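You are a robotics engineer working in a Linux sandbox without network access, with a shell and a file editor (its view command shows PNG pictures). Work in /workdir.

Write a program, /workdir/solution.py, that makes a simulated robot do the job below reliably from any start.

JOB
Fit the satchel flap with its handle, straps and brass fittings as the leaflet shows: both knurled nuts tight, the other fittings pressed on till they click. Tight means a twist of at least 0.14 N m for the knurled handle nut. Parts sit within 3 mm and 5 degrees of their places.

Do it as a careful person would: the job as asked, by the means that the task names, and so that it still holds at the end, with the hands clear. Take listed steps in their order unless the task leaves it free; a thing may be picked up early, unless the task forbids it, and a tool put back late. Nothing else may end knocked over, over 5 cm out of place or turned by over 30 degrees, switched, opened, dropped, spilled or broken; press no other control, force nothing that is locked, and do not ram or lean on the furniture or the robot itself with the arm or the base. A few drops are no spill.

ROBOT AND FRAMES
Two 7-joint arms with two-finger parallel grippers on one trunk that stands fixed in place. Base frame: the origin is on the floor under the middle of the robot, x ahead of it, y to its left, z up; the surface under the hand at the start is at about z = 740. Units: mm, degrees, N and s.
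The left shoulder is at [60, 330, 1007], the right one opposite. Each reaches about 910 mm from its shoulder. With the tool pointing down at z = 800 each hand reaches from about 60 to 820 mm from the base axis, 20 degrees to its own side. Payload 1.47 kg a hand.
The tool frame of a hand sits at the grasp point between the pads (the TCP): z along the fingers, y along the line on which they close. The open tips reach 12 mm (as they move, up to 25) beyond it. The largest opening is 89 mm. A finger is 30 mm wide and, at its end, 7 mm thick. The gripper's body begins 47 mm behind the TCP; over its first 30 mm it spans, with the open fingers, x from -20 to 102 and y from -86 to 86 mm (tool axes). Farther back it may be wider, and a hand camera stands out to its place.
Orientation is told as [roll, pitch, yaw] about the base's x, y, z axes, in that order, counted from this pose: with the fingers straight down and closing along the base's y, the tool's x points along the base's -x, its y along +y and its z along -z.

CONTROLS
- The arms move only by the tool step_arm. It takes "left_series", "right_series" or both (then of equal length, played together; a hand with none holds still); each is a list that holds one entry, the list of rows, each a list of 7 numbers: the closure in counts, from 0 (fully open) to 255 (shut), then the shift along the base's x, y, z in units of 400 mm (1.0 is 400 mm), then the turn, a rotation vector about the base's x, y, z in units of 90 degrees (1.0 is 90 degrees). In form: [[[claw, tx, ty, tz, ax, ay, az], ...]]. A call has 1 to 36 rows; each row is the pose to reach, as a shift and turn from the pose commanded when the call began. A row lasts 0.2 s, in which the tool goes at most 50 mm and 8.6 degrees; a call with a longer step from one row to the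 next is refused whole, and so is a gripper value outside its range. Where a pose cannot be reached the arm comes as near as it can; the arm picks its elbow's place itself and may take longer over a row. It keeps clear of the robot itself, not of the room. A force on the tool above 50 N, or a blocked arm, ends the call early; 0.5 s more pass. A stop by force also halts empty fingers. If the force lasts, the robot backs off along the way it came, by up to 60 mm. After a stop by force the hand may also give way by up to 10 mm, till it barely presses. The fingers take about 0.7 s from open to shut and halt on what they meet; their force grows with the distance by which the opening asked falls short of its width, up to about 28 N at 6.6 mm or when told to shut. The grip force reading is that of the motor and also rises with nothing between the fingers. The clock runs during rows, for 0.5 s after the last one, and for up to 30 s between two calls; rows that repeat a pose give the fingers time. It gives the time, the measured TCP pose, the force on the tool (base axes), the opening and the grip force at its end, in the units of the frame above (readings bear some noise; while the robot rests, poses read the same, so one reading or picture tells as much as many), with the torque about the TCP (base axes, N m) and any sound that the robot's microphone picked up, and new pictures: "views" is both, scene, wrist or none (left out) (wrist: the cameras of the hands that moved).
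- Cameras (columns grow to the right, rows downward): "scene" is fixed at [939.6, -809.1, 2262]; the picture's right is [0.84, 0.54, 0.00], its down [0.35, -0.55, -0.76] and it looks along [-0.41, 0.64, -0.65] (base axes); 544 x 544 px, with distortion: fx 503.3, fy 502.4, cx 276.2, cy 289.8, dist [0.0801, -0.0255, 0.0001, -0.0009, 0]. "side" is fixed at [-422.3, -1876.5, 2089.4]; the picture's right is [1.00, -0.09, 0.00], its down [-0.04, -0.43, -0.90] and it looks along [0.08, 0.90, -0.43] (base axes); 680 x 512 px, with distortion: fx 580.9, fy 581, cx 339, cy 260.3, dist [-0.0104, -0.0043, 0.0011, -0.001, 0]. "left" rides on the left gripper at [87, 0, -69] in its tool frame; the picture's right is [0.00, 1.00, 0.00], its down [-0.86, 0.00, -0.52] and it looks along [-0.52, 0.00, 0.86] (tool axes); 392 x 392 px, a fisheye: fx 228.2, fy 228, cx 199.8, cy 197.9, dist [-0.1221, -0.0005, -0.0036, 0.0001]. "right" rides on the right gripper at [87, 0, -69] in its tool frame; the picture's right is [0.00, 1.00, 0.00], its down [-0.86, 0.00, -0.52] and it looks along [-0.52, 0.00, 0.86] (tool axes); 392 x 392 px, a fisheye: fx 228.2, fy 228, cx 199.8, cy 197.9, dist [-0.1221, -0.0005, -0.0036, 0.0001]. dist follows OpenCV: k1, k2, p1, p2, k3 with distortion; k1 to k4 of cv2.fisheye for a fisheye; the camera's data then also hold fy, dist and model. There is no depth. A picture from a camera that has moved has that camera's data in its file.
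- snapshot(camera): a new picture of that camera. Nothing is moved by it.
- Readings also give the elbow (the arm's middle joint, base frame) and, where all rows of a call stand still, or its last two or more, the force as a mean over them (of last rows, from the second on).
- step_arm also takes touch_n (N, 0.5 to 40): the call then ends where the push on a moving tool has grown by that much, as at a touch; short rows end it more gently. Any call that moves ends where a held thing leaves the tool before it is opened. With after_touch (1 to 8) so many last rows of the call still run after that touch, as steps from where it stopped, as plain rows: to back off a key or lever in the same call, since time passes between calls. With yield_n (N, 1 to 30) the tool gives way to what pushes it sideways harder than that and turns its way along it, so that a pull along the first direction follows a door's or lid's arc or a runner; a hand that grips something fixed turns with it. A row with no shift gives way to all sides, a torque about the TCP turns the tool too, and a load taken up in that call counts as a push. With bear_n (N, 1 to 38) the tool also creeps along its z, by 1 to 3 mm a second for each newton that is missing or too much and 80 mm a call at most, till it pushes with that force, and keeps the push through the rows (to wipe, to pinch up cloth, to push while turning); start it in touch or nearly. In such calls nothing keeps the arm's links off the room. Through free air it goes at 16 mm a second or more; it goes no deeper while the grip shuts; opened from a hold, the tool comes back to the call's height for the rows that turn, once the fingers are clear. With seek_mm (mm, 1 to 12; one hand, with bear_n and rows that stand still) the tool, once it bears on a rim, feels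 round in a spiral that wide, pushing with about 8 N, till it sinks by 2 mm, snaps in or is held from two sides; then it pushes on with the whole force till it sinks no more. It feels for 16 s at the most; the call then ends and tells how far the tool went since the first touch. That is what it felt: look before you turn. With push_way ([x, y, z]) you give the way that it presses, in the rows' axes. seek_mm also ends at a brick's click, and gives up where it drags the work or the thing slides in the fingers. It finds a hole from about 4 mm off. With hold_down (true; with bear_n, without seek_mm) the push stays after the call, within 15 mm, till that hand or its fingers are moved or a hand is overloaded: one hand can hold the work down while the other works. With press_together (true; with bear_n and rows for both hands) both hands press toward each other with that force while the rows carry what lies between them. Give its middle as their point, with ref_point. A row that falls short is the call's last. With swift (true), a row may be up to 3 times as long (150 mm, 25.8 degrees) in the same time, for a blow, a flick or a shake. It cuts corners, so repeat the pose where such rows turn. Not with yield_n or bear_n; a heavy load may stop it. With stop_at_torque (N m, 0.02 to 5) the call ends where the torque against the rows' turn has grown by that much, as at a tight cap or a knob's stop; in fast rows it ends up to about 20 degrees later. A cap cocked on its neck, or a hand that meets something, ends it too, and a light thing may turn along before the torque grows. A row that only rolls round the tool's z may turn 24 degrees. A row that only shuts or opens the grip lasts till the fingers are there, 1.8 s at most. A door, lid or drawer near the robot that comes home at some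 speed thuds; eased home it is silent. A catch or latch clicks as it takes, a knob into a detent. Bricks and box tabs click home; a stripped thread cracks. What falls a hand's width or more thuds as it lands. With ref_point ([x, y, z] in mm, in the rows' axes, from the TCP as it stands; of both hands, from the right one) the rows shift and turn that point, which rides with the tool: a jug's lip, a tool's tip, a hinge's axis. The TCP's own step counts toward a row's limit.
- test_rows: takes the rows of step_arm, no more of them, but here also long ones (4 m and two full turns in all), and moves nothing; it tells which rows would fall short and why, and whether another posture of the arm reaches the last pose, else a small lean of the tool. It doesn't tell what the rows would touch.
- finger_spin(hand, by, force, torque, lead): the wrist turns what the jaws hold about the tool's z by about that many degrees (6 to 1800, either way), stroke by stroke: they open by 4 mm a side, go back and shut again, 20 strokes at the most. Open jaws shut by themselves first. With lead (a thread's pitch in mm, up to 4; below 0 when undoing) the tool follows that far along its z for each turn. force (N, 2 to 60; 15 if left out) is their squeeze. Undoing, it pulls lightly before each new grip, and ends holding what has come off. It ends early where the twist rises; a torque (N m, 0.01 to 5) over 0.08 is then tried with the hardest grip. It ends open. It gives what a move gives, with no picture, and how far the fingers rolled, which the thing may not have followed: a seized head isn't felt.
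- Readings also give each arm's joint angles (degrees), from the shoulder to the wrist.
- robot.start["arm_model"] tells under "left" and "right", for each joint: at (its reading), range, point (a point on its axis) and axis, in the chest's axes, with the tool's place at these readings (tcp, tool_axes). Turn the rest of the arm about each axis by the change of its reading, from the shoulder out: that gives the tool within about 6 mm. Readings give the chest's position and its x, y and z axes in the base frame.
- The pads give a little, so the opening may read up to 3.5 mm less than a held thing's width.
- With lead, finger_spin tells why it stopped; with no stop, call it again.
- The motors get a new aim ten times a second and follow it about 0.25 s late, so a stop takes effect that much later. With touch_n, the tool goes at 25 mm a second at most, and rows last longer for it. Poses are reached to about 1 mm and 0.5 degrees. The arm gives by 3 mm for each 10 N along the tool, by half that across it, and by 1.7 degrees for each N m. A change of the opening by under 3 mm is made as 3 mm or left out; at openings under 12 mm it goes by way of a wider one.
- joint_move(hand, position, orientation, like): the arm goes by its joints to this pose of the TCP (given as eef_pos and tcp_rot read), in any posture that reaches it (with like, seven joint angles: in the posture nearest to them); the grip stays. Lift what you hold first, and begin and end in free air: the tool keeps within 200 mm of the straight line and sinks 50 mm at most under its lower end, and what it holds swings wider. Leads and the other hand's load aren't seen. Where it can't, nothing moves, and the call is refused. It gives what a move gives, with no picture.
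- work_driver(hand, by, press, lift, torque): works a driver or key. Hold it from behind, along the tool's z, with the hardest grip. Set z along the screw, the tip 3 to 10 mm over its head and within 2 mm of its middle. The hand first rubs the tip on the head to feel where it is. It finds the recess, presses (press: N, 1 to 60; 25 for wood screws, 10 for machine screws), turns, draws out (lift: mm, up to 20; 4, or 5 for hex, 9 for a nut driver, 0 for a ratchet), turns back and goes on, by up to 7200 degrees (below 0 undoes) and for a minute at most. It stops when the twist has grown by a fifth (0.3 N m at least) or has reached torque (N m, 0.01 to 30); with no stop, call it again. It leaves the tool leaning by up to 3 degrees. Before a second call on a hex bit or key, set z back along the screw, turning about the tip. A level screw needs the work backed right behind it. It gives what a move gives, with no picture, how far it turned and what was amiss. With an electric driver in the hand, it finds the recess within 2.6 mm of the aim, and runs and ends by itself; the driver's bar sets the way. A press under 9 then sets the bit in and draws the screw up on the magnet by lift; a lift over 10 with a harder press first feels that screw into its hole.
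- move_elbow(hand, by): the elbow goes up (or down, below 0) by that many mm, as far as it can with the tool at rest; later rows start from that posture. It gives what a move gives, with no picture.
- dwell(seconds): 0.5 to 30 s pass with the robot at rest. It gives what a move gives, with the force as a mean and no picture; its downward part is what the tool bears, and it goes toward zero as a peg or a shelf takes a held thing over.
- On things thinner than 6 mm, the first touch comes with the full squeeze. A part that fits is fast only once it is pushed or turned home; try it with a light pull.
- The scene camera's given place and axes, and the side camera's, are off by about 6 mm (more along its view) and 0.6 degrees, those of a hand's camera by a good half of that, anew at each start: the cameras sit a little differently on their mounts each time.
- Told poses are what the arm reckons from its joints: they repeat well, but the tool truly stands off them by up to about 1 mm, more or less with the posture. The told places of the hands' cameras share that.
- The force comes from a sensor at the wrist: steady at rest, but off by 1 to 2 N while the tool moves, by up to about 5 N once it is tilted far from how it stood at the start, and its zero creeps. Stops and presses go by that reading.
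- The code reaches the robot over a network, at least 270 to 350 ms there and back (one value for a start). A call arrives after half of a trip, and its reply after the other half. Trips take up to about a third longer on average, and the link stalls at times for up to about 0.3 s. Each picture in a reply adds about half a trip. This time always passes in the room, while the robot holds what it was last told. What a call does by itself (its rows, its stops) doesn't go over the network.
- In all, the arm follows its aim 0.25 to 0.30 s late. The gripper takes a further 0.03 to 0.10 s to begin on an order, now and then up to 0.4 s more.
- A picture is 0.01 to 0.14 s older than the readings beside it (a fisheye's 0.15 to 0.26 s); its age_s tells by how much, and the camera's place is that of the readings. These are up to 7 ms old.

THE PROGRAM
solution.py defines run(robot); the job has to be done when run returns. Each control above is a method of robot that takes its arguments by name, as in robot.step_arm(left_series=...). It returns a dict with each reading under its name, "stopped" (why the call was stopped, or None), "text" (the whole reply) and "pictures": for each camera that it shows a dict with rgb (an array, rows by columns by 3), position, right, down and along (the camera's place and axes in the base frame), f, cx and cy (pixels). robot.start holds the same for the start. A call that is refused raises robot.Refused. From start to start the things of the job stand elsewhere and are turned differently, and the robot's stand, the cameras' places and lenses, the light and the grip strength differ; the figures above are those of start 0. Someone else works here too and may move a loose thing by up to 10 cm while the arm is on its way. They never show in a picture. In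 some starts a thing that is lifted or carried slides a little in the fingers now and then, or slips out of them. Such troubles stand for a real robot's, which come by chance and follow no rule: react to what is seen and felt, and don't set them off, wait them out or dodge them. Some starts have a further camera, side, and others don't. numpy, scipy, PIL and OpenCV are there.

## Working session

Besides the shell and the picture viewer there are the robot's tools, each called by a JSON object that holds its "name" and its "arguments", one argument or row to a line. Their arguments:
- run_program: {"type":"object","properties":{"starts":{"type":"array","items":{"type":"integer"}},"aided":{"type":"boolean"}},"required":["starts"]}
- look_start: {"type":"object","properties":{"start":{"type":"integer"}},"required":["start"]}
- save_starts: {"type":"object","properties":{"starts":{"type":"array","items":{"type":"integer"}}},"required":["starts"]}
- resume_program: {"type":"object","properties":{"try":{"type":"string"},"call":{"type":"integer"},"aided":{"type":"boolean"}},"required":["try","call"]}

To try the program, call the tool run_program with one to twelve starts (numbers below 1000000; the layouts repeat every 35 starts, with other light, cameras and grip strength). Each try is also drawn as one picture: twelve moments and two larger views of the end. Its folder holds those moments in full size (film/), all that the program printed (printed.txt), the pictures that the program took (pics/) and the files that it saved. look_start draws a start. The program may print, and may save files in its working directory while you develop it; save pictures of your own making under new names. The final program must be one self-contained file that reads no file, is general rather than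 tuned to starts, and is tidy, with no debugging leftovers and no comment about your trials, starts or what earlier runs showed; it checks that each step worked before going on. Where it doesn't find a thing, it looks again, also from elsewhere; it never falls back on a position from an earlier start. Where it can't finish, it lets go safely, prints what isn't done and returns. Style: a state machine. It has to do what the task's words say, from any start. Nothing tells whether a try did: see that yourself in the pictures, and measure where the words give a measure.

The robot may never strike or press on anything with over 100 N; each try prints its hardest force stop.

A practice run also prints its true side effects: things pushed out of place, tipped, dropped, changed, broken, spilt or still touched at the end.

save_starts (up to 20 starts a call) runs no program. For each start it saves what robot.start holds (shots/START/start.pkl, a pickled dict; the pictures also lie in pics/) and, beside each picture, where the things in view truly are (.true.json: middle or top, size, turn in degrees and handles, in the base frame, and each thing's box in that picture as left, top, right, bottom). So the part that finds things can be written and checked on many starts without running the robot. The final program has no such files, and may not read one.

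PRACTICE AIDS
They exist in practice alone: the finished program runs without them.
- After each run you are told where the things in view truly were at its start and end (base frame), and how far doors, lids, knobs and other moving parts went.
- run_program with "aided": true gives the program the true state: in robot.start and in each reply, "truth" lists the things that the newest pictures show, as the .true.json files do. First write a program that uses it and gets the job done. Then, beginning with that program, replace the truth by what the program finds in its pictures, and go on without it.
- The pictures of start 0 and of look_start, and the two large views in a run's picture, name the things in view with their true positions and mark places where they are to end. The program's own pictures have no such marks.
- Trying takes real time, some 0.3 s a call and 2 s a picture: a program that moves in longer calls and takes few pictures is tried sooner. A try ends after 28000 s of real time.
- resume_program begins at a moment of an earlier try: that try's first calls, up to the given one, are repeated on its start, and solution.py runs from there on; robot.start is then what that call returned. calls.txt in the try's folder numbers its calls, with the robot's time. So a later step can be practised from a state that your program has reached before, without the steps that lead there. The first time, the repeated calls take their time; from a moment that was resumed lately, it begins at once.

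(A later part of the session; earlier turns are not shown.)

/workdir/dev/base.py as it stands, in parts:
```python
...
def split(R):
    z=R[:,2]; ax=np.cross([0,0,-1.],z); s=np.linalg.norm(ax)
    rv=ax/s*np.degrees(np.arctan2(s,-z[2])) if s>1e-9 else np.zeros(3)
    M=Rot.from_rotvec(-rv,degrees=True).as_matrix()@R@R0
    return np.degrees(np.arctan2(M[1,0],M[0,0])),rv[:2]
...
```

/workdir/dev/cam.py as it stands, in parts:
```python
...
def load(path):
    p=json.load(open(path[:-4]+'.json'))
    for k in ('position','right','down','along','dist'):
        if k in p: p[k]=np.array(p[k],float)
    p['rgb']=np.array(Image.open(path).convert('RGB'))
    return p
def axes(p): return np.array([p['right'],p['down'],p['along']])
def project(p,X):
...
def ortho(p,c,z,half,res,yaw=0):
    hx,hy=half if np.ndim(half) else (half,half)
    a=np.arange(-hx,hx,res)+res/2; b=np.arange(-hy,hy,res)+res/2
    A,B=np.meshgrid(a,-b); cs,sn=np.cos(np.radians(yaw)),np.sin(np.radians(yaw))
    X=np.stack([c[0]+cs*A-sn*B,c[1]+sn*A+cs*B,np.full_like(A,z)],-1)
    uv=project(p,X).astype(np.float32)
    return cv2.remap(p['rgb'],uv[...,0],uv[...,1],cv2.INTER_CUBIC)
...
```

View /tmp/a.png

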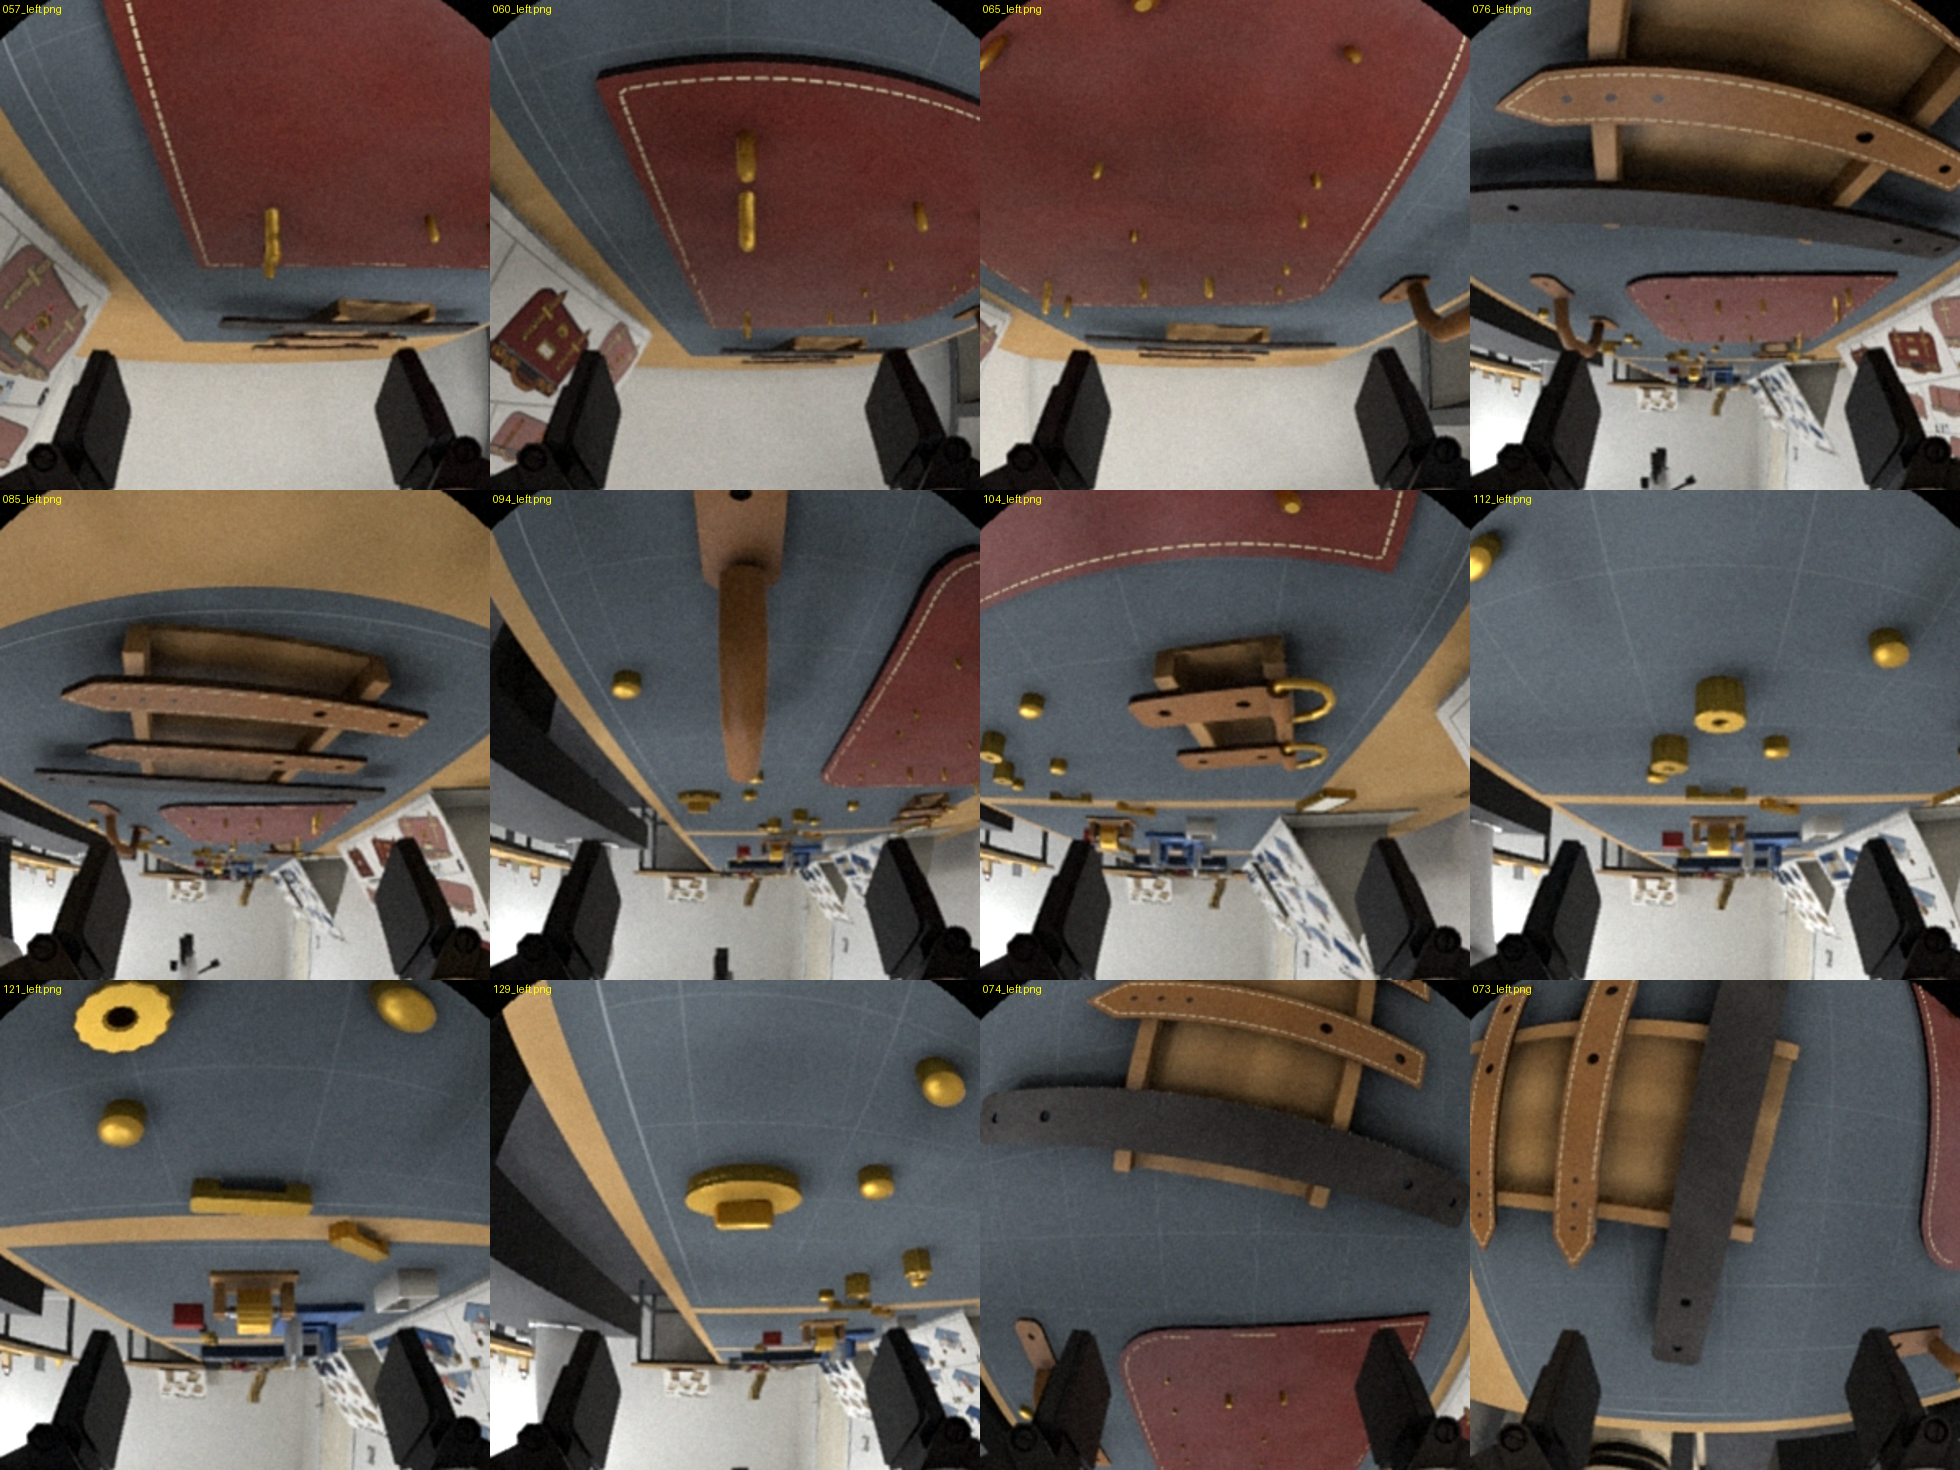

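```bash
cd /workdir/dev; cat > calib0.py <<'E'
from cam import *
import glob,pickle
from scipy.spatial.transform import Rotation as Rot
from scipy.optimize import least_squares
from scipy.ndimage import map_coordinates
def pics(run,hand='left'):
    return sorted(glob.glob(f'/workdir/runs/{run}/pics/*_{hand}.png'),key=lambda f:int(f.split('/')[-1].split('_')[0]))[1:]
def corr(p,he):
    A=axes(p); U,_,V=np.linalg.svd(A); A=U@V
    q=dict(p); q['position']=p['position']+he[:3]@A
    B=Rot.from_rotvec(he[3:],degrees=True).as_matrix().T@A
    q['right'],q['down'],q['along']=B; return q
def stitch(a,b,r):
    P=[];N=[]
    for t in np.linspace(-.95,.95,60): P.append((t*a,b));N.append((0,1))
    for t in np.linspace(-1,1,50): P.append((t*(a-r),-b));N.append((0,-1))
    for s in(-1,1):
        for t in np.linspace(0,.96,40): P.append((s*a,-b+r+t*(2*b-r)));N.append((s,0))
        for t in np.linspace(.05,1.52,12): n=(s*np.cos(t),-np.sin(t)); P.append((s*(a-r)+r*n[0],-b+r+r*n[1]));N.append(n)
    return np.array(P),np.array(N,float)
def world(P,fp):
    c,s=np.cos(np.radians(fp[3])),np.sin(np.radians(fp[3]))
    return np.stack([fp[0]+c*P[...,0]-s*P[...,1],fp[1]+s*P[...,0]+c*P[...,1],fp[2]+0*P[...,0]],-1)
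def measure(p,fp,dims,rng):
    P,N=stitch(*dims); T=N[:,::-1]*[1,-1]
    off=np.arange(-rng,rng+.01,.2); al=np.linspace(-2,2,9)
    G=P[:,None,None]+off[None,:,None,None]*N[:,None,None]+al[None,None,:,None]*T[:,None,None]
    uv=project(p,world(G,fp)); im=p['rgb'].astype(np.float32); g=im[...,1]
    v=map_coordinates(g,[uv[...,1],uv[...,0]],order=1).mean(-1)
    k=7; rid=v[:,k:-k]-np.maximum(v[:,:-2*k],v[:,2*k:]); rs=v[:,k:-k]-(v[:,:-2*k]+v[:,2*k:])/2
    i=rid.argmax(1); u0=uv[:,len(off)//2,4]
    ok=(rid.max(1)>12)&(np.hypot(u0[:,0]-200,u0[:,1]-198)<185)&(u0[:,1]<225)&(i>2)&(i<rid.shape[1]-3)
    d=np.zeros(len(P))
    for j in np.where(ok)[0]:
        w=np.clip(rs[j,max(i[j]-5,0):i[j]+6]-.4*rs[j,i[j]],0,None); d[j]=(w@off[k:-k][max(i[j]-5,0):i[j]+6])/w.sum()
    return ok,project(p,world(P+d[:,None]*N,fp))
if __name__=='__main__':
    Ps=[load(f) for f in pics('005_start5')[:24]]
    x=np.array([0,0,0,0,0,0,546,278,745,-88,140,100,35.])
    for rng in (9,6,4,3,3,3):
        M=[measure(corr(p,x[:6]),x[6:10],x[10:],rng) for p in Ps]
        def res(x,split=False):
            P,N=stitch(*x[10:]); out=[]
            for p,(ok,uv) in zip(Ps,M):
                q=corr(p,x[:6]); a=project(q,world(P[ok],x[6:10])); t=project(q,world(P[ok]+.1*N[ok][:,::-1]*[1,-1],x[6:10]))-a
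                n=t[:,::-1]*[1,-1]/np.linalg.norm(t,axis=1)[:,None]; out.append(((uv[ok]-a)*n).sum(1))
            return out if split else np.concatenate(out)
        x=least_squares(res,x,loss='soft_l1',f_scale=.3).x
        r=res(x); print(rng,len(r),np.median(abs(r)).round(3),x.round(2))
    print([(len(r),round(float(np.median(abs(r))),2)) for r in res(x,True)])
    pickle.dump(x,open('cal5.pkl','wb'))
    # per picture flap pose
    for p,(ok,uv) in zip(Ps,M):
        P,N=stitch(*x[10:]); q=corr(p,x[:6])
        def r1(d):
            fp=x[6:10]+d; a=project(q,world(P[ok],fp)); t=project(q,world(P[ok]+.1*N[ok][:,::-1]*[1,-1],fp))-a
            n=t[:,::-1]*[1,-1]/np.linalg.norm(t,axis=1)[:,None]; return np.r_[((uv[ok]-a)*n).sum(1),d[2]*1]
        s=least_squares(r1,np.zeros(4),loss='soft_l1',f_scale=.3); print(p['position'].round(),p['along'].round(1),ok.sum(),s.x.round(2),np.median(abs(s.fun)).round(2))
E
python3 calib0.py
```

```text
9 1480 0.206 [-4.1600e+00  1.6600e+00 -3.4900e+00 -1.7000e-01  4.5000e-01  2.1000e-01
  5.4635e+02  2.7667e+02  7.4610e+02 -8.8020e+01  1.3992e+02  1.0009e+02
  3.6140e+01]
6 1504 0.198 [-4.2200e+00  1.8300e+00 -3.5700e+00 -1.2000e-01  4.6000e-01  2.1000e-01
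  5.4635e+02  2.7668e+02  7.4607e+02 -8.8020e+01  1.4000e+02  1.0018e+02
  3.5950e+01]
4 1491 0.196 [-4.2300e+00  1.8600e+00 -3.5900e+00 -1.1000e-01  4.7000e-01  2.1000e-01
  5.4635e+02  2.7668e+02  7.4609e+02 -8.8020e+01  1.4000e+02  1.0019e+02
  3.5950e+01]
3 1488 0.194 [-4.2400e+00  1.8700e+00 -3.6000e+00 -1.1000e-01  4.7000e-01  2.1000e-01
  5.4635e+02  2.7668e+02  7.4608e+02 -8.8020e+01  1.4001e+02  1.0020e+02
  3.5950e+01]
3 1490 0.195 [-4.2400e+00  1.8600e+00 -3.6000e+00 -1.1000e-01  4.7000e-01  2.1000e-01
  5.4635e+02  2.7668e+02  7.4608e+02 -8.8020e+01  1.4000e+02  1.0019e+02
  3.5940e+01]
3 1489 0.195 [-4.2400e+00  1.8600e+00 -3.5900e+00 -1.1000e-01  4.7000e-01  2.1000e-01
  5.4635e+02  2.7668e+02  7.4609e+02 -8.8020e+01  1.4000e+02  1.0019e+02
  3.5940e+01]
[(94, 0.15), (84, 0.12), (67, 0.08), (72, 0.36), (83, 0.26), (81, 0.07), (73, 0.07), (55, 0.26), (58, 0.29), (65, 0.25), (66, 0.25), (49, 0.34), (68, 0.14), (68, 0.2), (52, 0.17), (67, 0.35), (69, 0.15), (64, 0.17), (53, 0.11), (32, 0.13), (55, 0.44), (59, 0.59), (34, 0.17), (21, 0.17)]
[511. 243. 927.] [ 0.4  0.4 -0.9] 94 [-0.04 -0.68 -0.01  0.13] 0.04
[546. 229. 927.] [ 0.   0.5 -0.9] 84 [-0.16 10.6  -0.25 -0.11] 0.09
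[580. 243. 928.] [-0.4  0.4 -0.9] 67 [ 0.12 -0.77 -0.16  0.01] 0.05
[594. 277. 928.] [-0.5  0.  -0.9] 72 [-0.32 -0.84  0.05  0.07] 0.1
[580. 311. 927.] [-0.4 -0.4 -0.9] 83 [-0.02 -0.31 -0.48 -0.03] 0.07
[546. 326. 927.] [-0.  -0.5 -0.9] 81 [ 0.    0.31 -0.03 -0.07] 0.07
[512. 312. 928.] [ 0.4 -0.4 -0.9] 73 [-0.02  0.17 -0.17 -0.11] 0.04
[600. 399. 857.] [-0.  -0.5 -0.9] 55 [ 0.12  0.18  0.   -0.03] 0.05
[500. 399. 857.] [-0.  -0.5 -0.9] 58 [-0.29  0.08  0.33  0.06] 0.06
[500. 199. 857.] [-0.  -0.5 -0.9] 65 [ 0.22 -0.03 -0.07 -0.04] 0.13
[600. 199. 856.] [-0.  -0.5 -0.9] 66 [ 0.3  -0.37 -0.17 -0.06] 0.11
[620. 380. 856.] [-0.5 -0.  -0.9] 49 [ 0.32  0.15 -0.    0.1 ] 0.05
[520. 380. 857.] [-0.5 -0.  -0.9] 68 [-0.01 -0.08 -0.02 -0.07] 0.09
[520. 179. 857.] [-0.5 -0.  -0.9] 68 [-0.01  0.15 -0.02 -0.03] 0.12
[620. 180. 857.] [-0.5 -0.  -0.9] 52 [-0.43  0.01 -0.    0.03] 0.07
[600. 359. 857.] [ 0.   0.5 -0.9] 67 [ 0.13 -0.52  0.28  0.05] 0.1
[500. 360. 857.] [-0.   0.5 -0.9] 69 [ 0.15  0.06 -0.1   0.02] 0.12
[499. 160. 857.] [ 0.   0.5 -0.9] 64 [-0.07  0.17 -0.05  0.11] 0.06
[600. 160. 857.] [ 0.   0.5 -0.9] 53 [-0.25  0.04  0.08  0.1 ] 0.04
[620. 249. 810.] [-0.   1.  -0.3] 32 [ 0.02  0.31 -0.    0.12] 0.03
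[620.  90. 810.] [ 0.   1.  -0.3] 55 [-0.19  0.7   0.    0.13] 0.06
[500.  89. 810.] [-0.   1.  -0.3] 59 [-0.3  -0.23 -0.36 -0.1 ] 0.11
[500. 169. 810.] [-0.   1.  -0.3] 34 [-0.44 10.67  0.   -0.04] 0.03
[500. 249. 809.] [-0.   1.  -0.3] 21 [-0.45  5.07  0.   -0.16] 0.03
```

```bash
cd /workdir/dev; cat > v1.py <<'E'
from calib0 import *
x=pickle.load(open('cal5.pkl','rb')); fp=x[6:10]
Ps=[corr(load(f),x[:6]) for f in pics('005_start5')]
res=.16
ims=[ortho(p,fp[:2],fp[2],(150,110),res,fp[3]).astype(float) for p in Ps[:19]]
a=np.arange(-150,150,res)+res/2;b=np.arange(-110,110,res)+res/2;A,B=np.meshgrid(a,-b);X=world(np.stack([A,B],-1),fp)
acc=0;W=0
for p,im in zip(Ps[:19],ims):
    uv=project(p,X); w=((uv[...,1]<215)&(np.hypot(uv[...,0]-200,uv[...,1]-198)<185))/np.linalg.norm(X-p['position'],axis=-1)**4
    acc=acc+im*w[...,None];W=W+w
out=np.clip(acc/W[...,None]*1.6,0,255).astype(np.uint8).copy()
for t in range(-140,141,10):
    u=int((t+150)/res); cv2.line(out,(u,0),(u,out.shape[0]),(255,255,255) if t%50==0 else (90,160,160),1); cv2.putText(out,str(t),(u+2,15),0,.45,(255,255,0),1)
for t in range(-100,101,10):
    v=int((110-t)/res); cv2.line(out,(0,v),(out.shape[1],v),(255,255,255) if t%50==0 else (90,160,160),1); cv2.putText(out,str(t),(2,v-2),0,.45,(255,255,0),1)
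Image.fromarray(out).save('/tmp/a.png')
E
python3 v1.py
```

```text
(no output)
```

View /tmp/a.png

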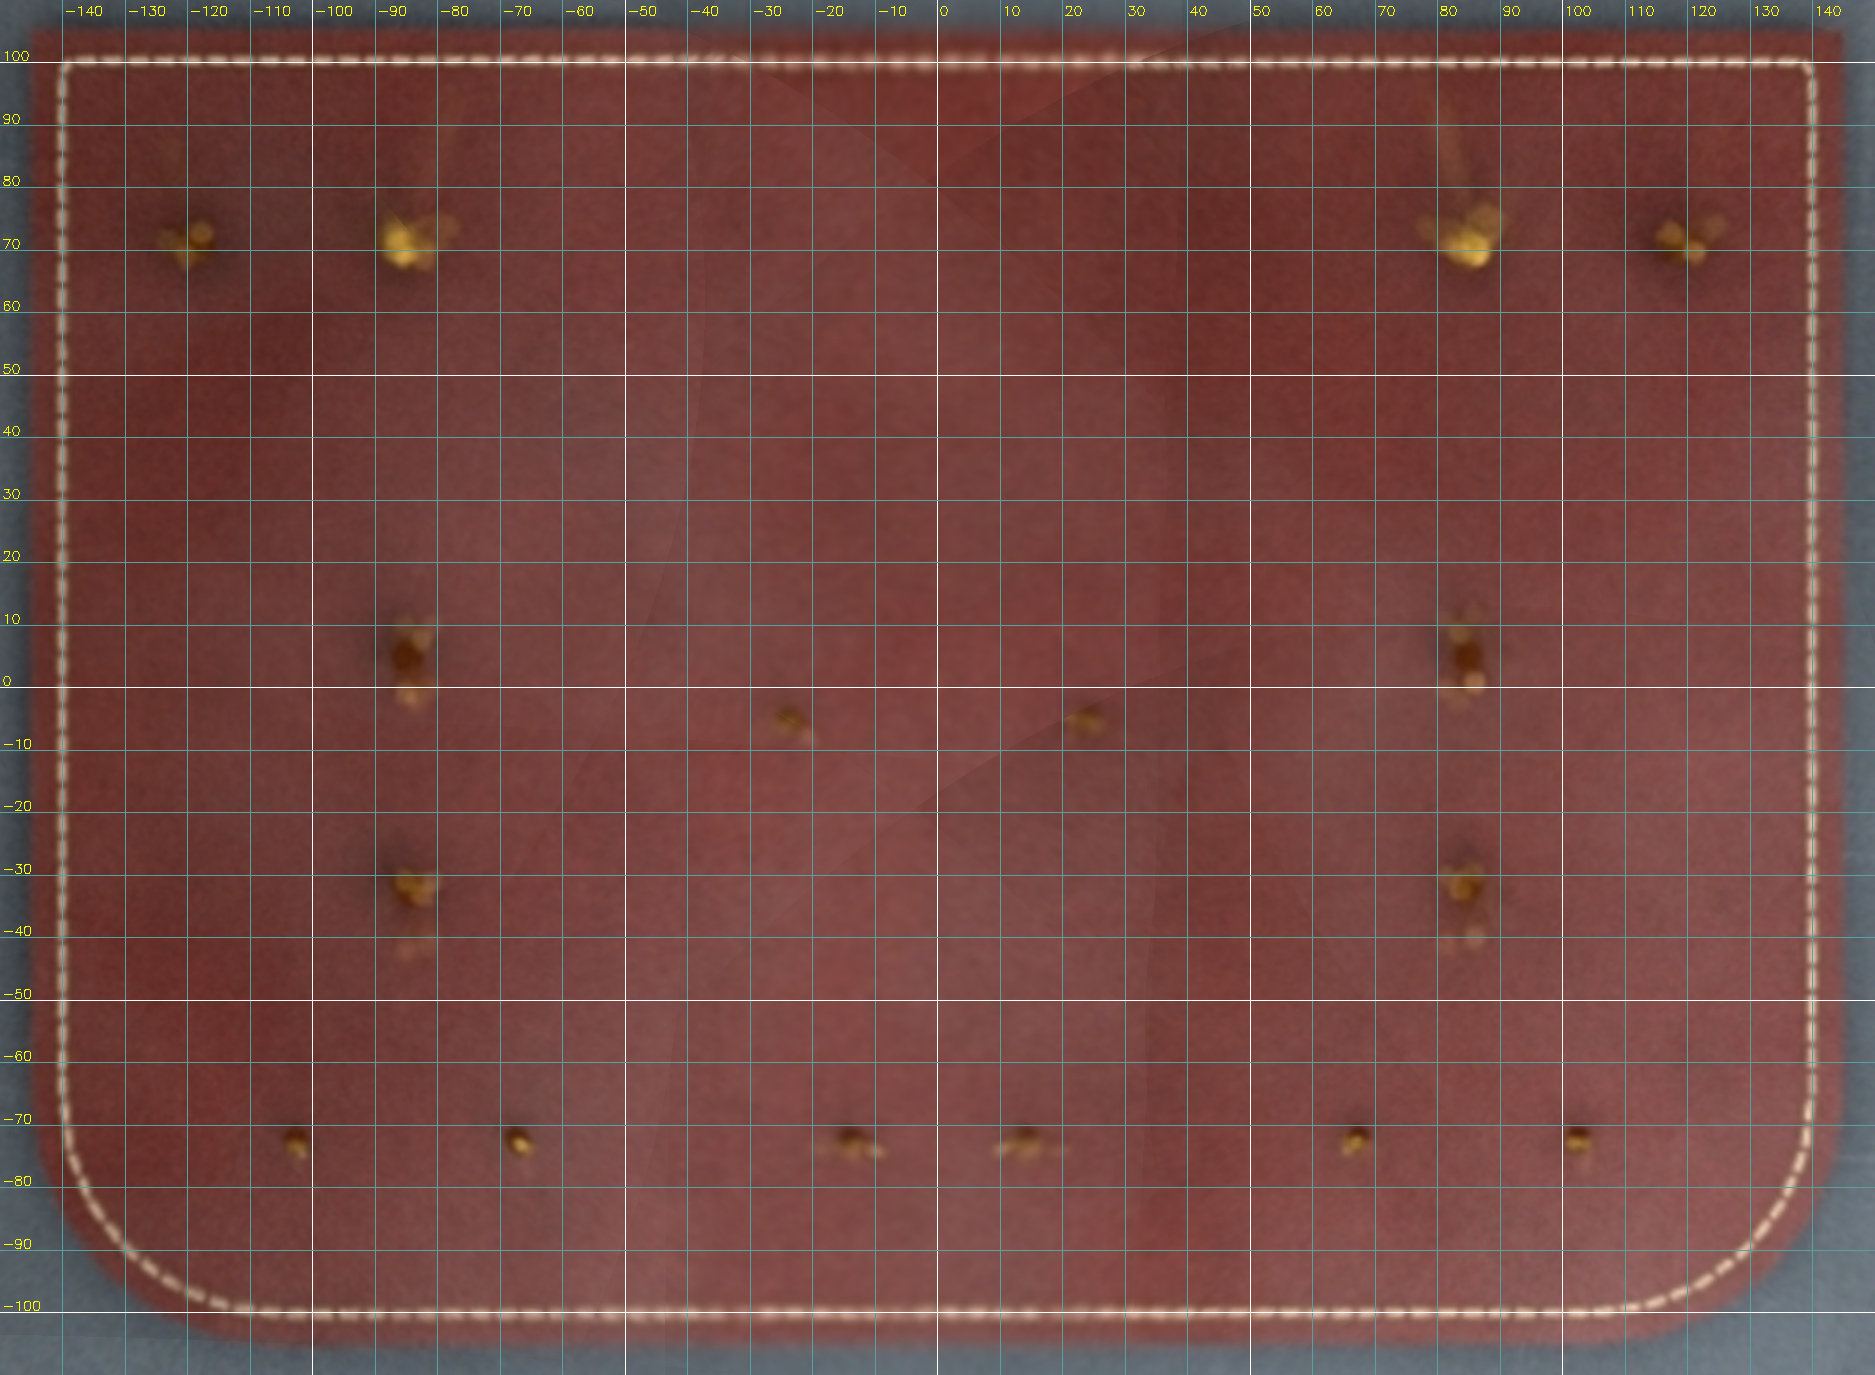

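```bash
cd /workdir/dev; cat > v2.py <<'E'
from calib0 import *
x=pickle.load(open('cal5.pkl','rb')); fp=x[6:10]
Ps=[corr(load(f),x[:6]) for f in pics('005_start5')]
def side(p,c,hw,z0,z1,res=.08,d=None):
    if d is None:
        v=c[:2]-p['position'][:2]; v/=np.linalg.norm(v); d=np.array([v[1],-v[0]])
    A,Z=np.meshgrid(np.arange(-hw,hw,res),np.arange(z1,z0,-res))
    X=np.stack([c[0]+A*d[0],c[1]+A*d[1],Z],-1); uv=project(p,X).astype(np.float32)
    im=np.clip(cv2.remap(p['rgb'],uv[...,0],uv[...,1],cv2.INTER_CUBIC)*1.7,0,255).astype(np.uint8).copy()
    for z in range(int(z0)+1,int(z1)):
        v=int((z1-z)/res); cv2.line(im,(0,v),(22 if z%5==0 else 8,v),(255,255,255),1)
        if z%5==0: cv2.putText(im,str(z),(24,v+4),0,.4,(0,255,255),1)
    for a in range(-int(hw),int(hw)+1):
        u=int((a+hw)/res); cv2.line(im,(u,0),(u,20 if a%5==0 else 8),(255,255,255),1)
    return im
def grid(p,c,z,half,yaw,res=.1,gain=1.6):
    im=np.clip(ortho(p,c,z,half,res,yaw)*gain,0,255).astype(np.uint8).copy()
    for t in range(-int(half[0])//10*10+10,int(half[0]),10):
        u=int((t+half[0])/res); cv2.line(im,(u,0),(u,im.shape[0]),(90,200,200),1); cv2.putText(im,str(t),(u+2,12),0,.4,(255,255,0),1)
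    for t in range(-int(half[1])//10*10+10,int(half[1]),10):
        v=int((half[1]-t)/res); cv2.line(im,(0,v),(im.shape[1],v),(90,200,200),1); cv2.putText(im,str(t),(2,v-2),0,.4,(255,255,0),1)
    return im
def stack(rows):
    W=max(sum(i.shape[1] for i in r) for r in rows); out=[]
    for r in rows:
        H=max(i.shape[0] for i in r); a=np.hstack([np.pad(i,((0,H-i.shape[0]),(0,0),(0,0))) for i in r]); out.append(np.pad(a,((0,4),(0,W-a.shape[1]),(0,0))))
    return np.vstack(out)
if __name__=='__main__':
    w=lambda a,b:world(np.array([a,b],float),fp)
    r1=[side(Ps[i],w(*ab),8,742,770) for i,ab in ((20,(85,70)),(20,(120,70)),(19,(-85,70)),(21,(85,5)),(21,(85,-30)),(21,(67,-72)),(21,(103,-72)),(22,(14,-72)),(22,(24,-5)))]
    r2=[grid(Ps[25],(511,534),758,(140,20),-11,.15,2.2)]
    r2b=[grid(Ps[24],(511,534),758,(140,20),-11,.15,2.2)]
    r3=[grid(Ps[29],(535,651),758,(90,20),-11,.15),grid(Ps[37],(611,69),758,(50,25),12,.15)]
    r4=[grid(Ps[33],(377,321),744,(110,25),92,.15),grid(Ps[41],(456,14),756,(15,15),0,.1)]
    r5=[grid(Ps[45],(456,-135),749,(30,15),-7,.1),side(Ps[47],np.array([456,-129,0]),28,735,755,.1,np.array([np.cos(np.radians(-7)),np.sin(np.radians(-7))])),side(Ps[43],np.array([456,14,0]),15,732,762,.1),side(Ps[51],np.array([390,104,0]),15,732,762,.1)]
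    Image.fromarray(stack([r1,r2,r2b,r3,r4,r5])).save('/tmp/a.png')
E
python3 v2.py
```

```text
(no output)
```

View /tmp/a.png

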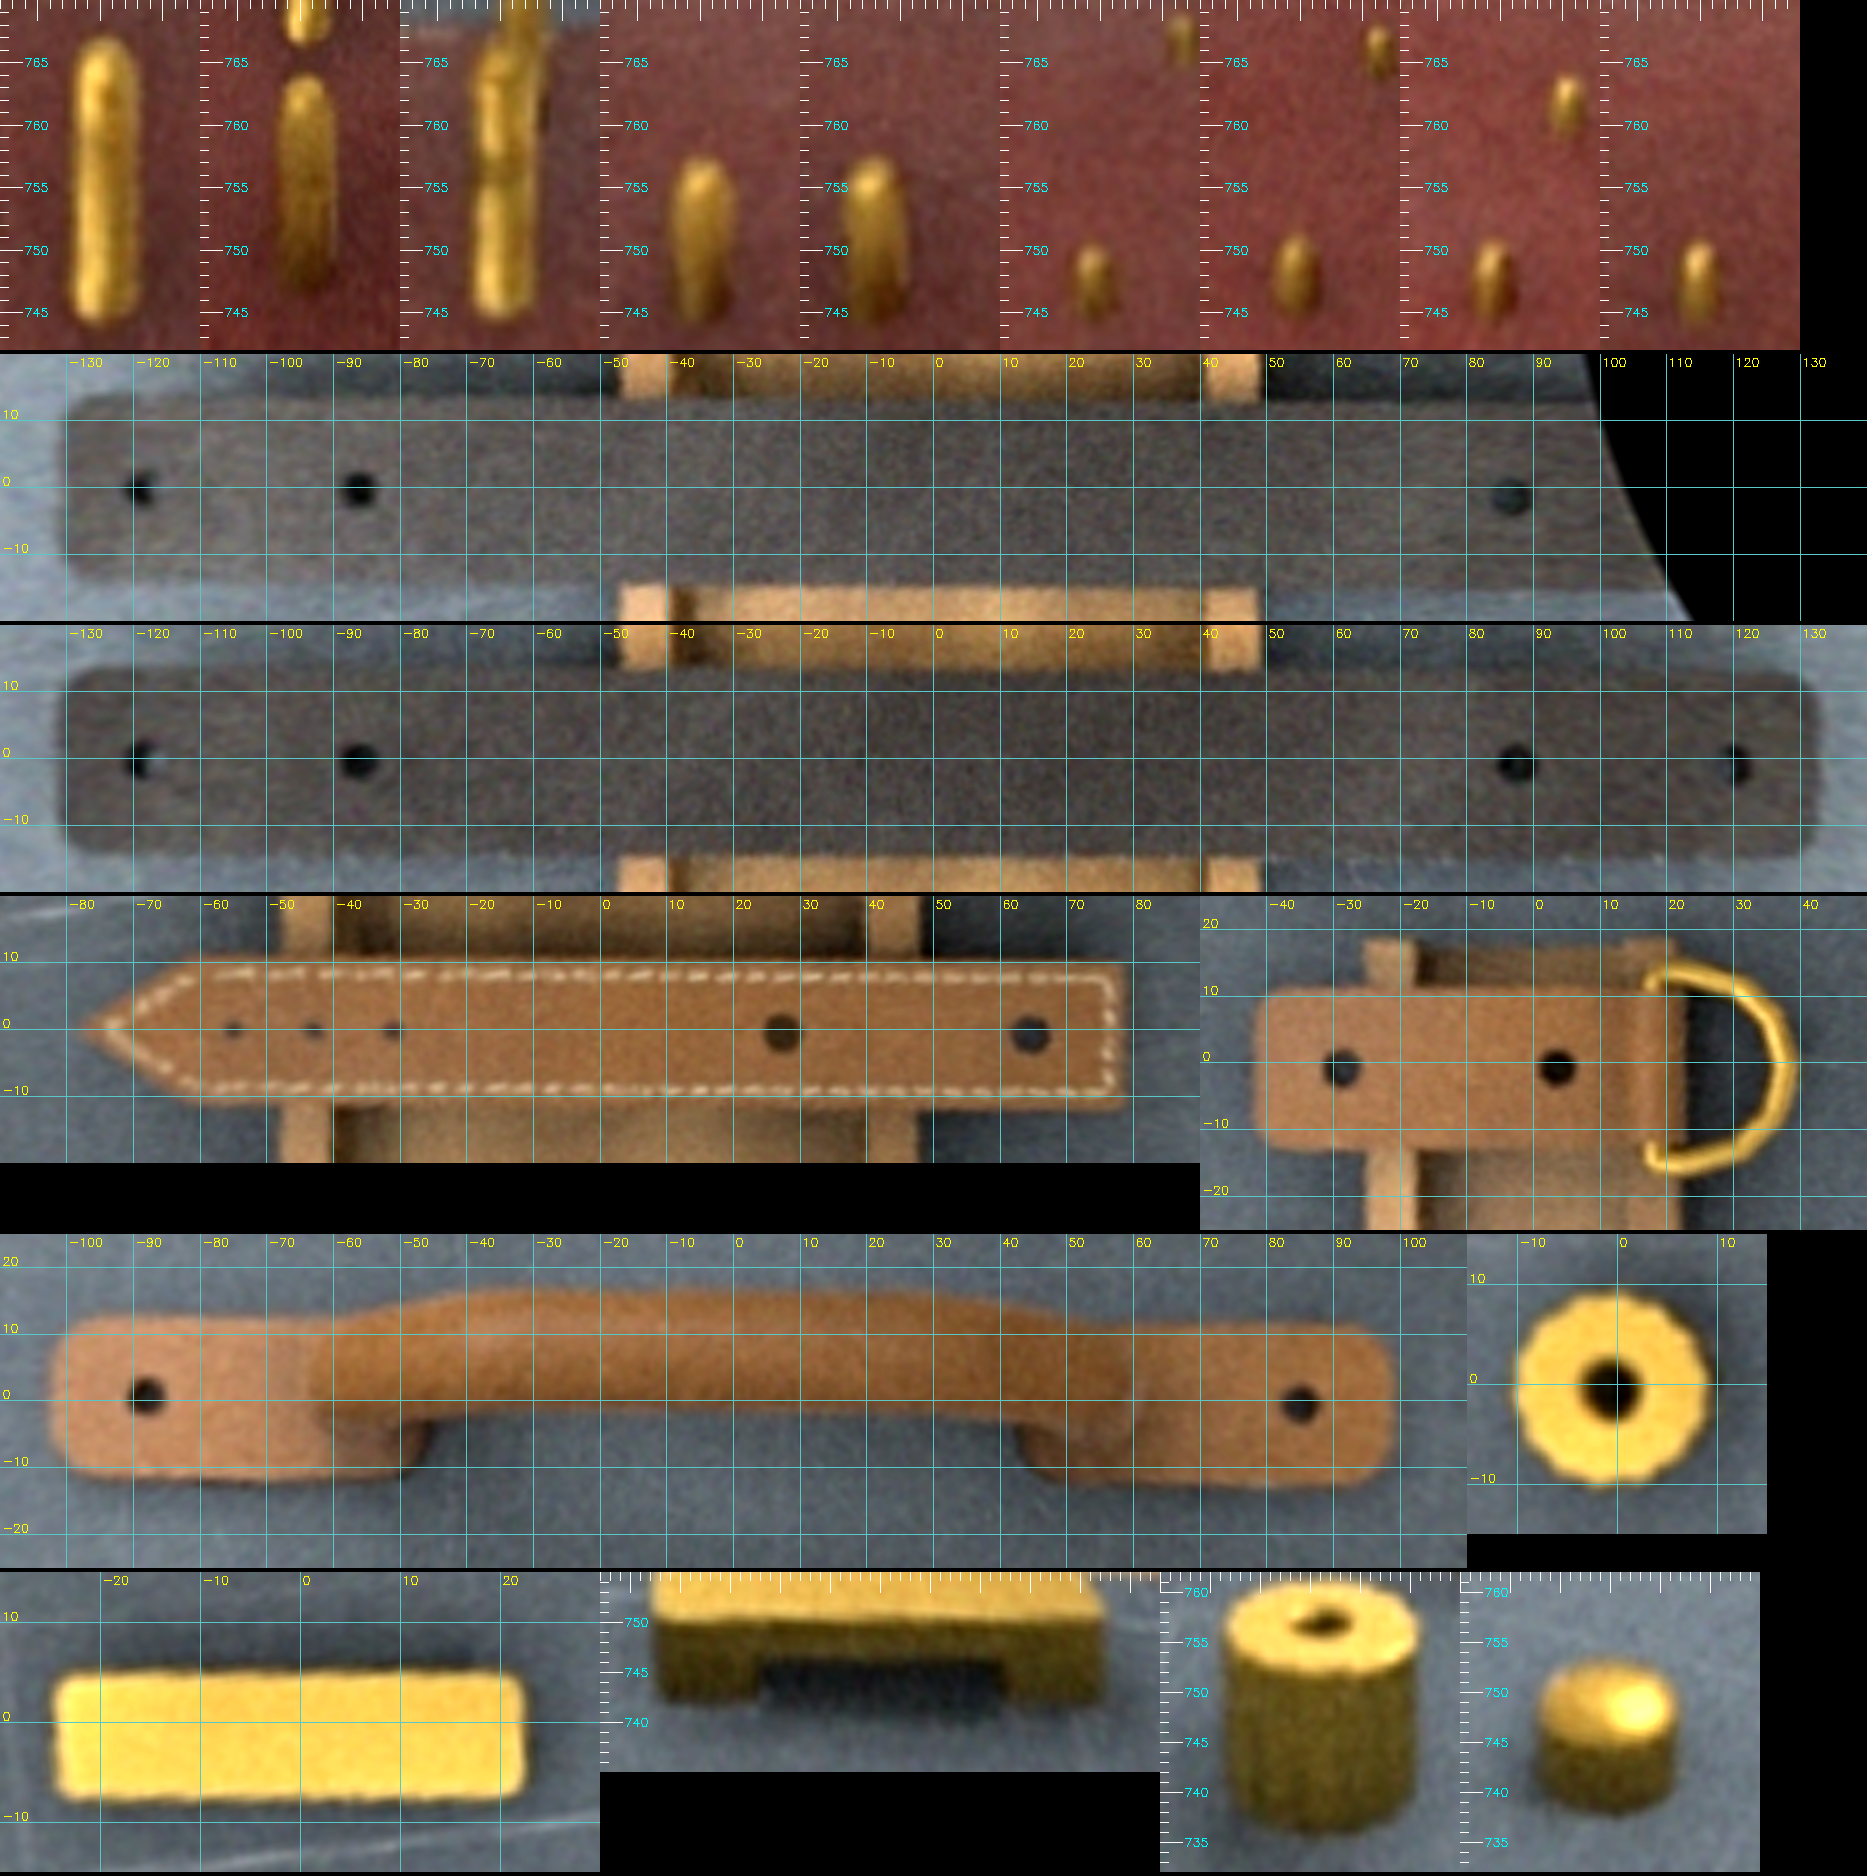

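```bash
cd /workdir/dev; cat > v3.py <<'E'
from v2 import *
np.set_printoptions(suppress=True,linewidth=150)
dims=np.array([140,100,36.])
P,N=stitch(*dims)
Q=[]
for p in Ps[:24]:
    ok,uv=measure(p,fp,dims,3)
    def r1(d):
        q=corr(p,d); a=project(q,world(P[ok],fp)); t=project(q,world(P[ok]+.1*N[ok][:,::-1]*[1,-1],fp))-a
        n=t[:,::-1]*[1,-1]/np.linalg.norm(t,axis=1)[:,None]; return np.r_[((uv[ok]-a)*n).sum(1),d[:3]*.3,d[3:]*3]
    Q.append(corr(p,least_squares(r1,np.zeros(6),loss='soft_l1',f_scale=.3).x))
Rf=Rot.from_euler('z',fp[3],degrees=True).as_matrix()[:2,:2]
for (a,b,h) in ((86,70,19),(118,70,16),(84,5,10),(84,-31,10),(67,-72,4),(103,-72,4),(14,-72,4),(24,-5,4)):
  for s in (1,-1):
    c=world(np.array([a*s,b],float),fp); A=[];y=[];ws=[]
    for p in Q:
        v=c[:2]-p['position'][:2]; dist=np.linalg.norm(c-p['position']); 
        if np.linalg.norm(v)<.35*dist or dist>210: continue
        v/=np.linalg.norm(v); d=np.array([v[1],-v[0]])
        t=np.arange(-5,5.01,.1); Z=np.linspace(.2*h,.75*h,8)+fp[2]
        T,Z=np.meshgrid(t,Z); X=np.stack([c[0]+T*d[0],c[1]+T*d[1],Z],-1); uv=project(p,X).astype(np.float32)
        if uv[...,1].max()>225 or np.hypot(uv[...,0]-200,uv[...,1]-198).max()>185: continue
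        im=cv2.remap(p['rgb'].astype(np.float32),uv[...,0],uv[...,1],cv2.INTER_CUBIC).mean(0)
        f=np.log(im[:,1]+3)-np.log(im[:,2]+3); f-=np.median(np.r_[f[:8],f[-8:]]); 
        if f.max()<.15: continue
        w=np.clip(f/f.max()-.3,0,.35); A.append(d@Rf); y.append(w@t/w.sum()); ws.append((f>f.max()/2).sum()*.1)
    A=np.array(A);y=np.array(y); r=least_squares(lambda x:A@x-y,[0,0],loss='soft_l1',f_scale=.15)
    print((a*s,b),(r.x+[a*s,b]).round(2),len(y),np.median(abs(r.fun)).round(2),'width',np.median(ws).round(1))
E
python3 v3.py
```

```text
(86, 70) [86.05 70.19] 5 0.05 width 5.7
(-86, 70) [-86.    69.91] 5 0.06 width 7.0
(118, 70) [117.44  70.06] 3 0.12 width 4.3
(-118, 70) [-117.96   69.72] 3 0.07 width 4.8
(84, 5) [84.84  5.22] 7 0.23 width 4.1
(-84, 5) [-85.17   4.91] 8 0.05 width 4.3
(84, -31) [ 85.03 -31.71] 5 0.06 width 3.6
(-84, -31) [-85.22 -32.13] 7 0.13 width 4.0
(67, -72) [ 67.51 -71.84] 7 0.07 width 3.4
(-67, -72) [-67.23 -72.3 ] 6 0.09 width 3.6
(103, -72) [102.37 -71.64] 3 0.22 width 3.1
(-103, -72) [-102.48  -72.31] 3 0.05 width 3.7
(14, -72) [ 14.05 -71.8 ] 6 0.15 width 3.6
(-14, -72) [-13.77 -72.14] 6 0.1 width 3.2
(24, -5) [23.9  -4.94] 7 0.15 width 3.7
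(-24, -5) [-23.93  -4.96] 5 0.06 width 3.7
```

```bash
cd /workdir/dev; cat > col.py <<'E'
from cam import *
np.set_printoptions(suppress=True,linewidth=170,precision=2)
ims=[]
for s in range(20):
    row=[]
    for h in('left','right'):
        p=load(f'../shots/{s}/pics/000_{h}.png'); T=json.load(open(f'../shots/{s}/pics/000_{h}.true.json'))['things']
        im=p['rgb'].astype(float)
        f=[t for t in T if 'flap' in t['name']]
        def col(X,r=1):
            u,v=project(p,np.array(X,float)).round().astype(int)
            return np.median(im[v-r:v+r+1,u-r:u+r+1].reshape(-1,3),0)
        ch=lambda c:np.array([np.log(c[0]/c[1]),np.log(c[1]/c[2])])
        body=np.median(im[355:380,150:250].reshape(-1,3),0)
        L=np.log(im[130:235,80:320]+2).reshape(-1,3); c=np.stack([L[:,0]-L[:,1],L[:,1]-L[:,2]],1)
        H,xe,ye=np.histogram2d(c[:,0],c[:,1],bins=40,range=[[-.5,.3],[-.5,.3]]); i,j=np.unravel_index(cv2.GaussianBlur(H,(0,0),1).argmax(),H.shape)
        m=np.linalg.norm(c-[xe[i]+.01,ye[j]+.01],axis=1)<.06; mat=np.exp(np.median(L[m],0))-2
        noise=np.std((im-cv2.GaussianBlur(im,(0,0),1.5))[360:378,180:215],axis=(0,1))
        print(s,h,'body',body,ch(body),'mat',mat,ch(mat),'noise',noise.mean().round(1),'f',p['f'],p['cx'],p['cy'],p['dist'][0],p['rgb'].shape[0])
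        if h=='right': ims.append(cv2.resize(p['rgb'][70:330],None,fx=1.02,fy=1.02))
Image.fromarray(np.vstack([np.hstack(ims[i:i+5]) for i in range(0,20,5)])).save('/tmp/a.png')
E
python3 col.py | grep left
```

```text
0 left body [159. 155. 141.] [0.03 0.09] mat [75. 80. 77.] [-0.06  0.04] noise 0.7 f 228.2 199.8 197.9 -0.1221 392
1 left body [186. 175. 171.] [0.06 0.02] mat [89. 91. 92.] [-0.02 -0.01] noise 1.6 f 228.2 199.8 197.9 -0.1221 392
2 left body [142. 142. 144.] [ 0.   -0.01] mat [68. 74. 77.] [-0.08 -0.04] noise 0.8 f 228.2 199.8 197.9 -0.1221 392
3 left body [189. 187. 181.] [0.01 0.03] mat [ 99. 107. 108.] [-0.08 -0.01] noise 0.9 f 228.2 199.8 197.9 -0.1221 392
4 left body [174. 166. 157.] [0.05 0.06] mat [94. 96. 94.] [-0.02  0.02] noise 1.3 f 228.2 199.8 197.9 -0.1221 392
5 left body [154. 154. 157.] [ 0.   -0.02] mat [63. 69. 74.] [-0.09 -0.07] noise 1.8 f 228.2 199.8 197.9 -0.1221 392
6 left body [159. 161. 164.] [-0.01 -0.02] mat [73. 80. 85.] [-0.09 -0.06] noise 1.9 f 228.2 199.8 197.9 -0.1221 392
7 left body [159. 163. 159.] [-0.02  0.02] mat [75. 83. 84.] [-0.1  -0.01] noise 1.2 f 228.2 199.8 197.9 -0.1221 392
8 left body [151. 145. 132.] [0.04 0.09] mat [71. 74. 69.] [-0.04  0.07] noise 1.7 f 228.2 199.8 197.9 -0.1221 392
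9 left body [125. 113.  98.] [0.1  0.14] mat [58. 57. 52.] [0.02 0.09] noise 4.9 f 228.2 199.8 197.9 -0.1221 392
10 left body [162. 154. 145.] [0.05 0.06] mat [85. 87. 86.] [-0.02  0.01] noise 1.3 f 228.2 199.8 197.9 -0.1221 392
11 left body [158.5 149.  136. ] [0.06 0.09] mat [84. 85. 83.] [-0.01  0.02] noise 1.0 f 228.2 199.8 197.9 -0.1221 392
12 left body [139. 121. 107.] [0.14 0.12] mat [72. 67. 61.] [0.07 0.09] noise 1.7 f 228.2 199.8 197.9 -0.1221 392
13 left body [197. 195. 191.] [0.01 0.02] mat [ 92. 100. 102.] [-0.08 -0.02] noise 1.6 f 228.2 199.8 197.9 -0.1221 392
14 left body [134. 136. 124.] [-0.01  0.09] mat [65. 72. 68.] [-0.1   0.06] noise 2.0 f 228.2 199.8 197.9 -0.1221 392
15 left body [169. 163. 163.] [0.04 0.  ] mat [ 96.  99. 103.] [-0.03 -0.04] noise 1.1 f 228.2 199.8 197.9 -0.1221 392
16 left body [163.5 155.  150. ] [0.05 0.03] mat [88. 90. 91.] [-0.02 -0.01] noise 6.1 f 228.2 199.8 197.9 -0.1221 392
17 left body [164. 164. 150.] [0.   0.09] mat [76. 82. 78.] [-0.08  0.05] noise 1.7 f 228.2 199.8 197.9 -0.1221 392
18 left body [171. 168. 162.] [0.02 0.04] mat [85. 91. 93.] [-0.07 -0.02] noise 1.5 f 228.2 199.8 197.9 -0.1221 392
19 left body [178. 173. 161.] [0.03 0.07] mat [84. 88. 84.] [-0.05  0.05] noise 0.8 f 228.2 199.8 197.9 -0.1221 392
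```

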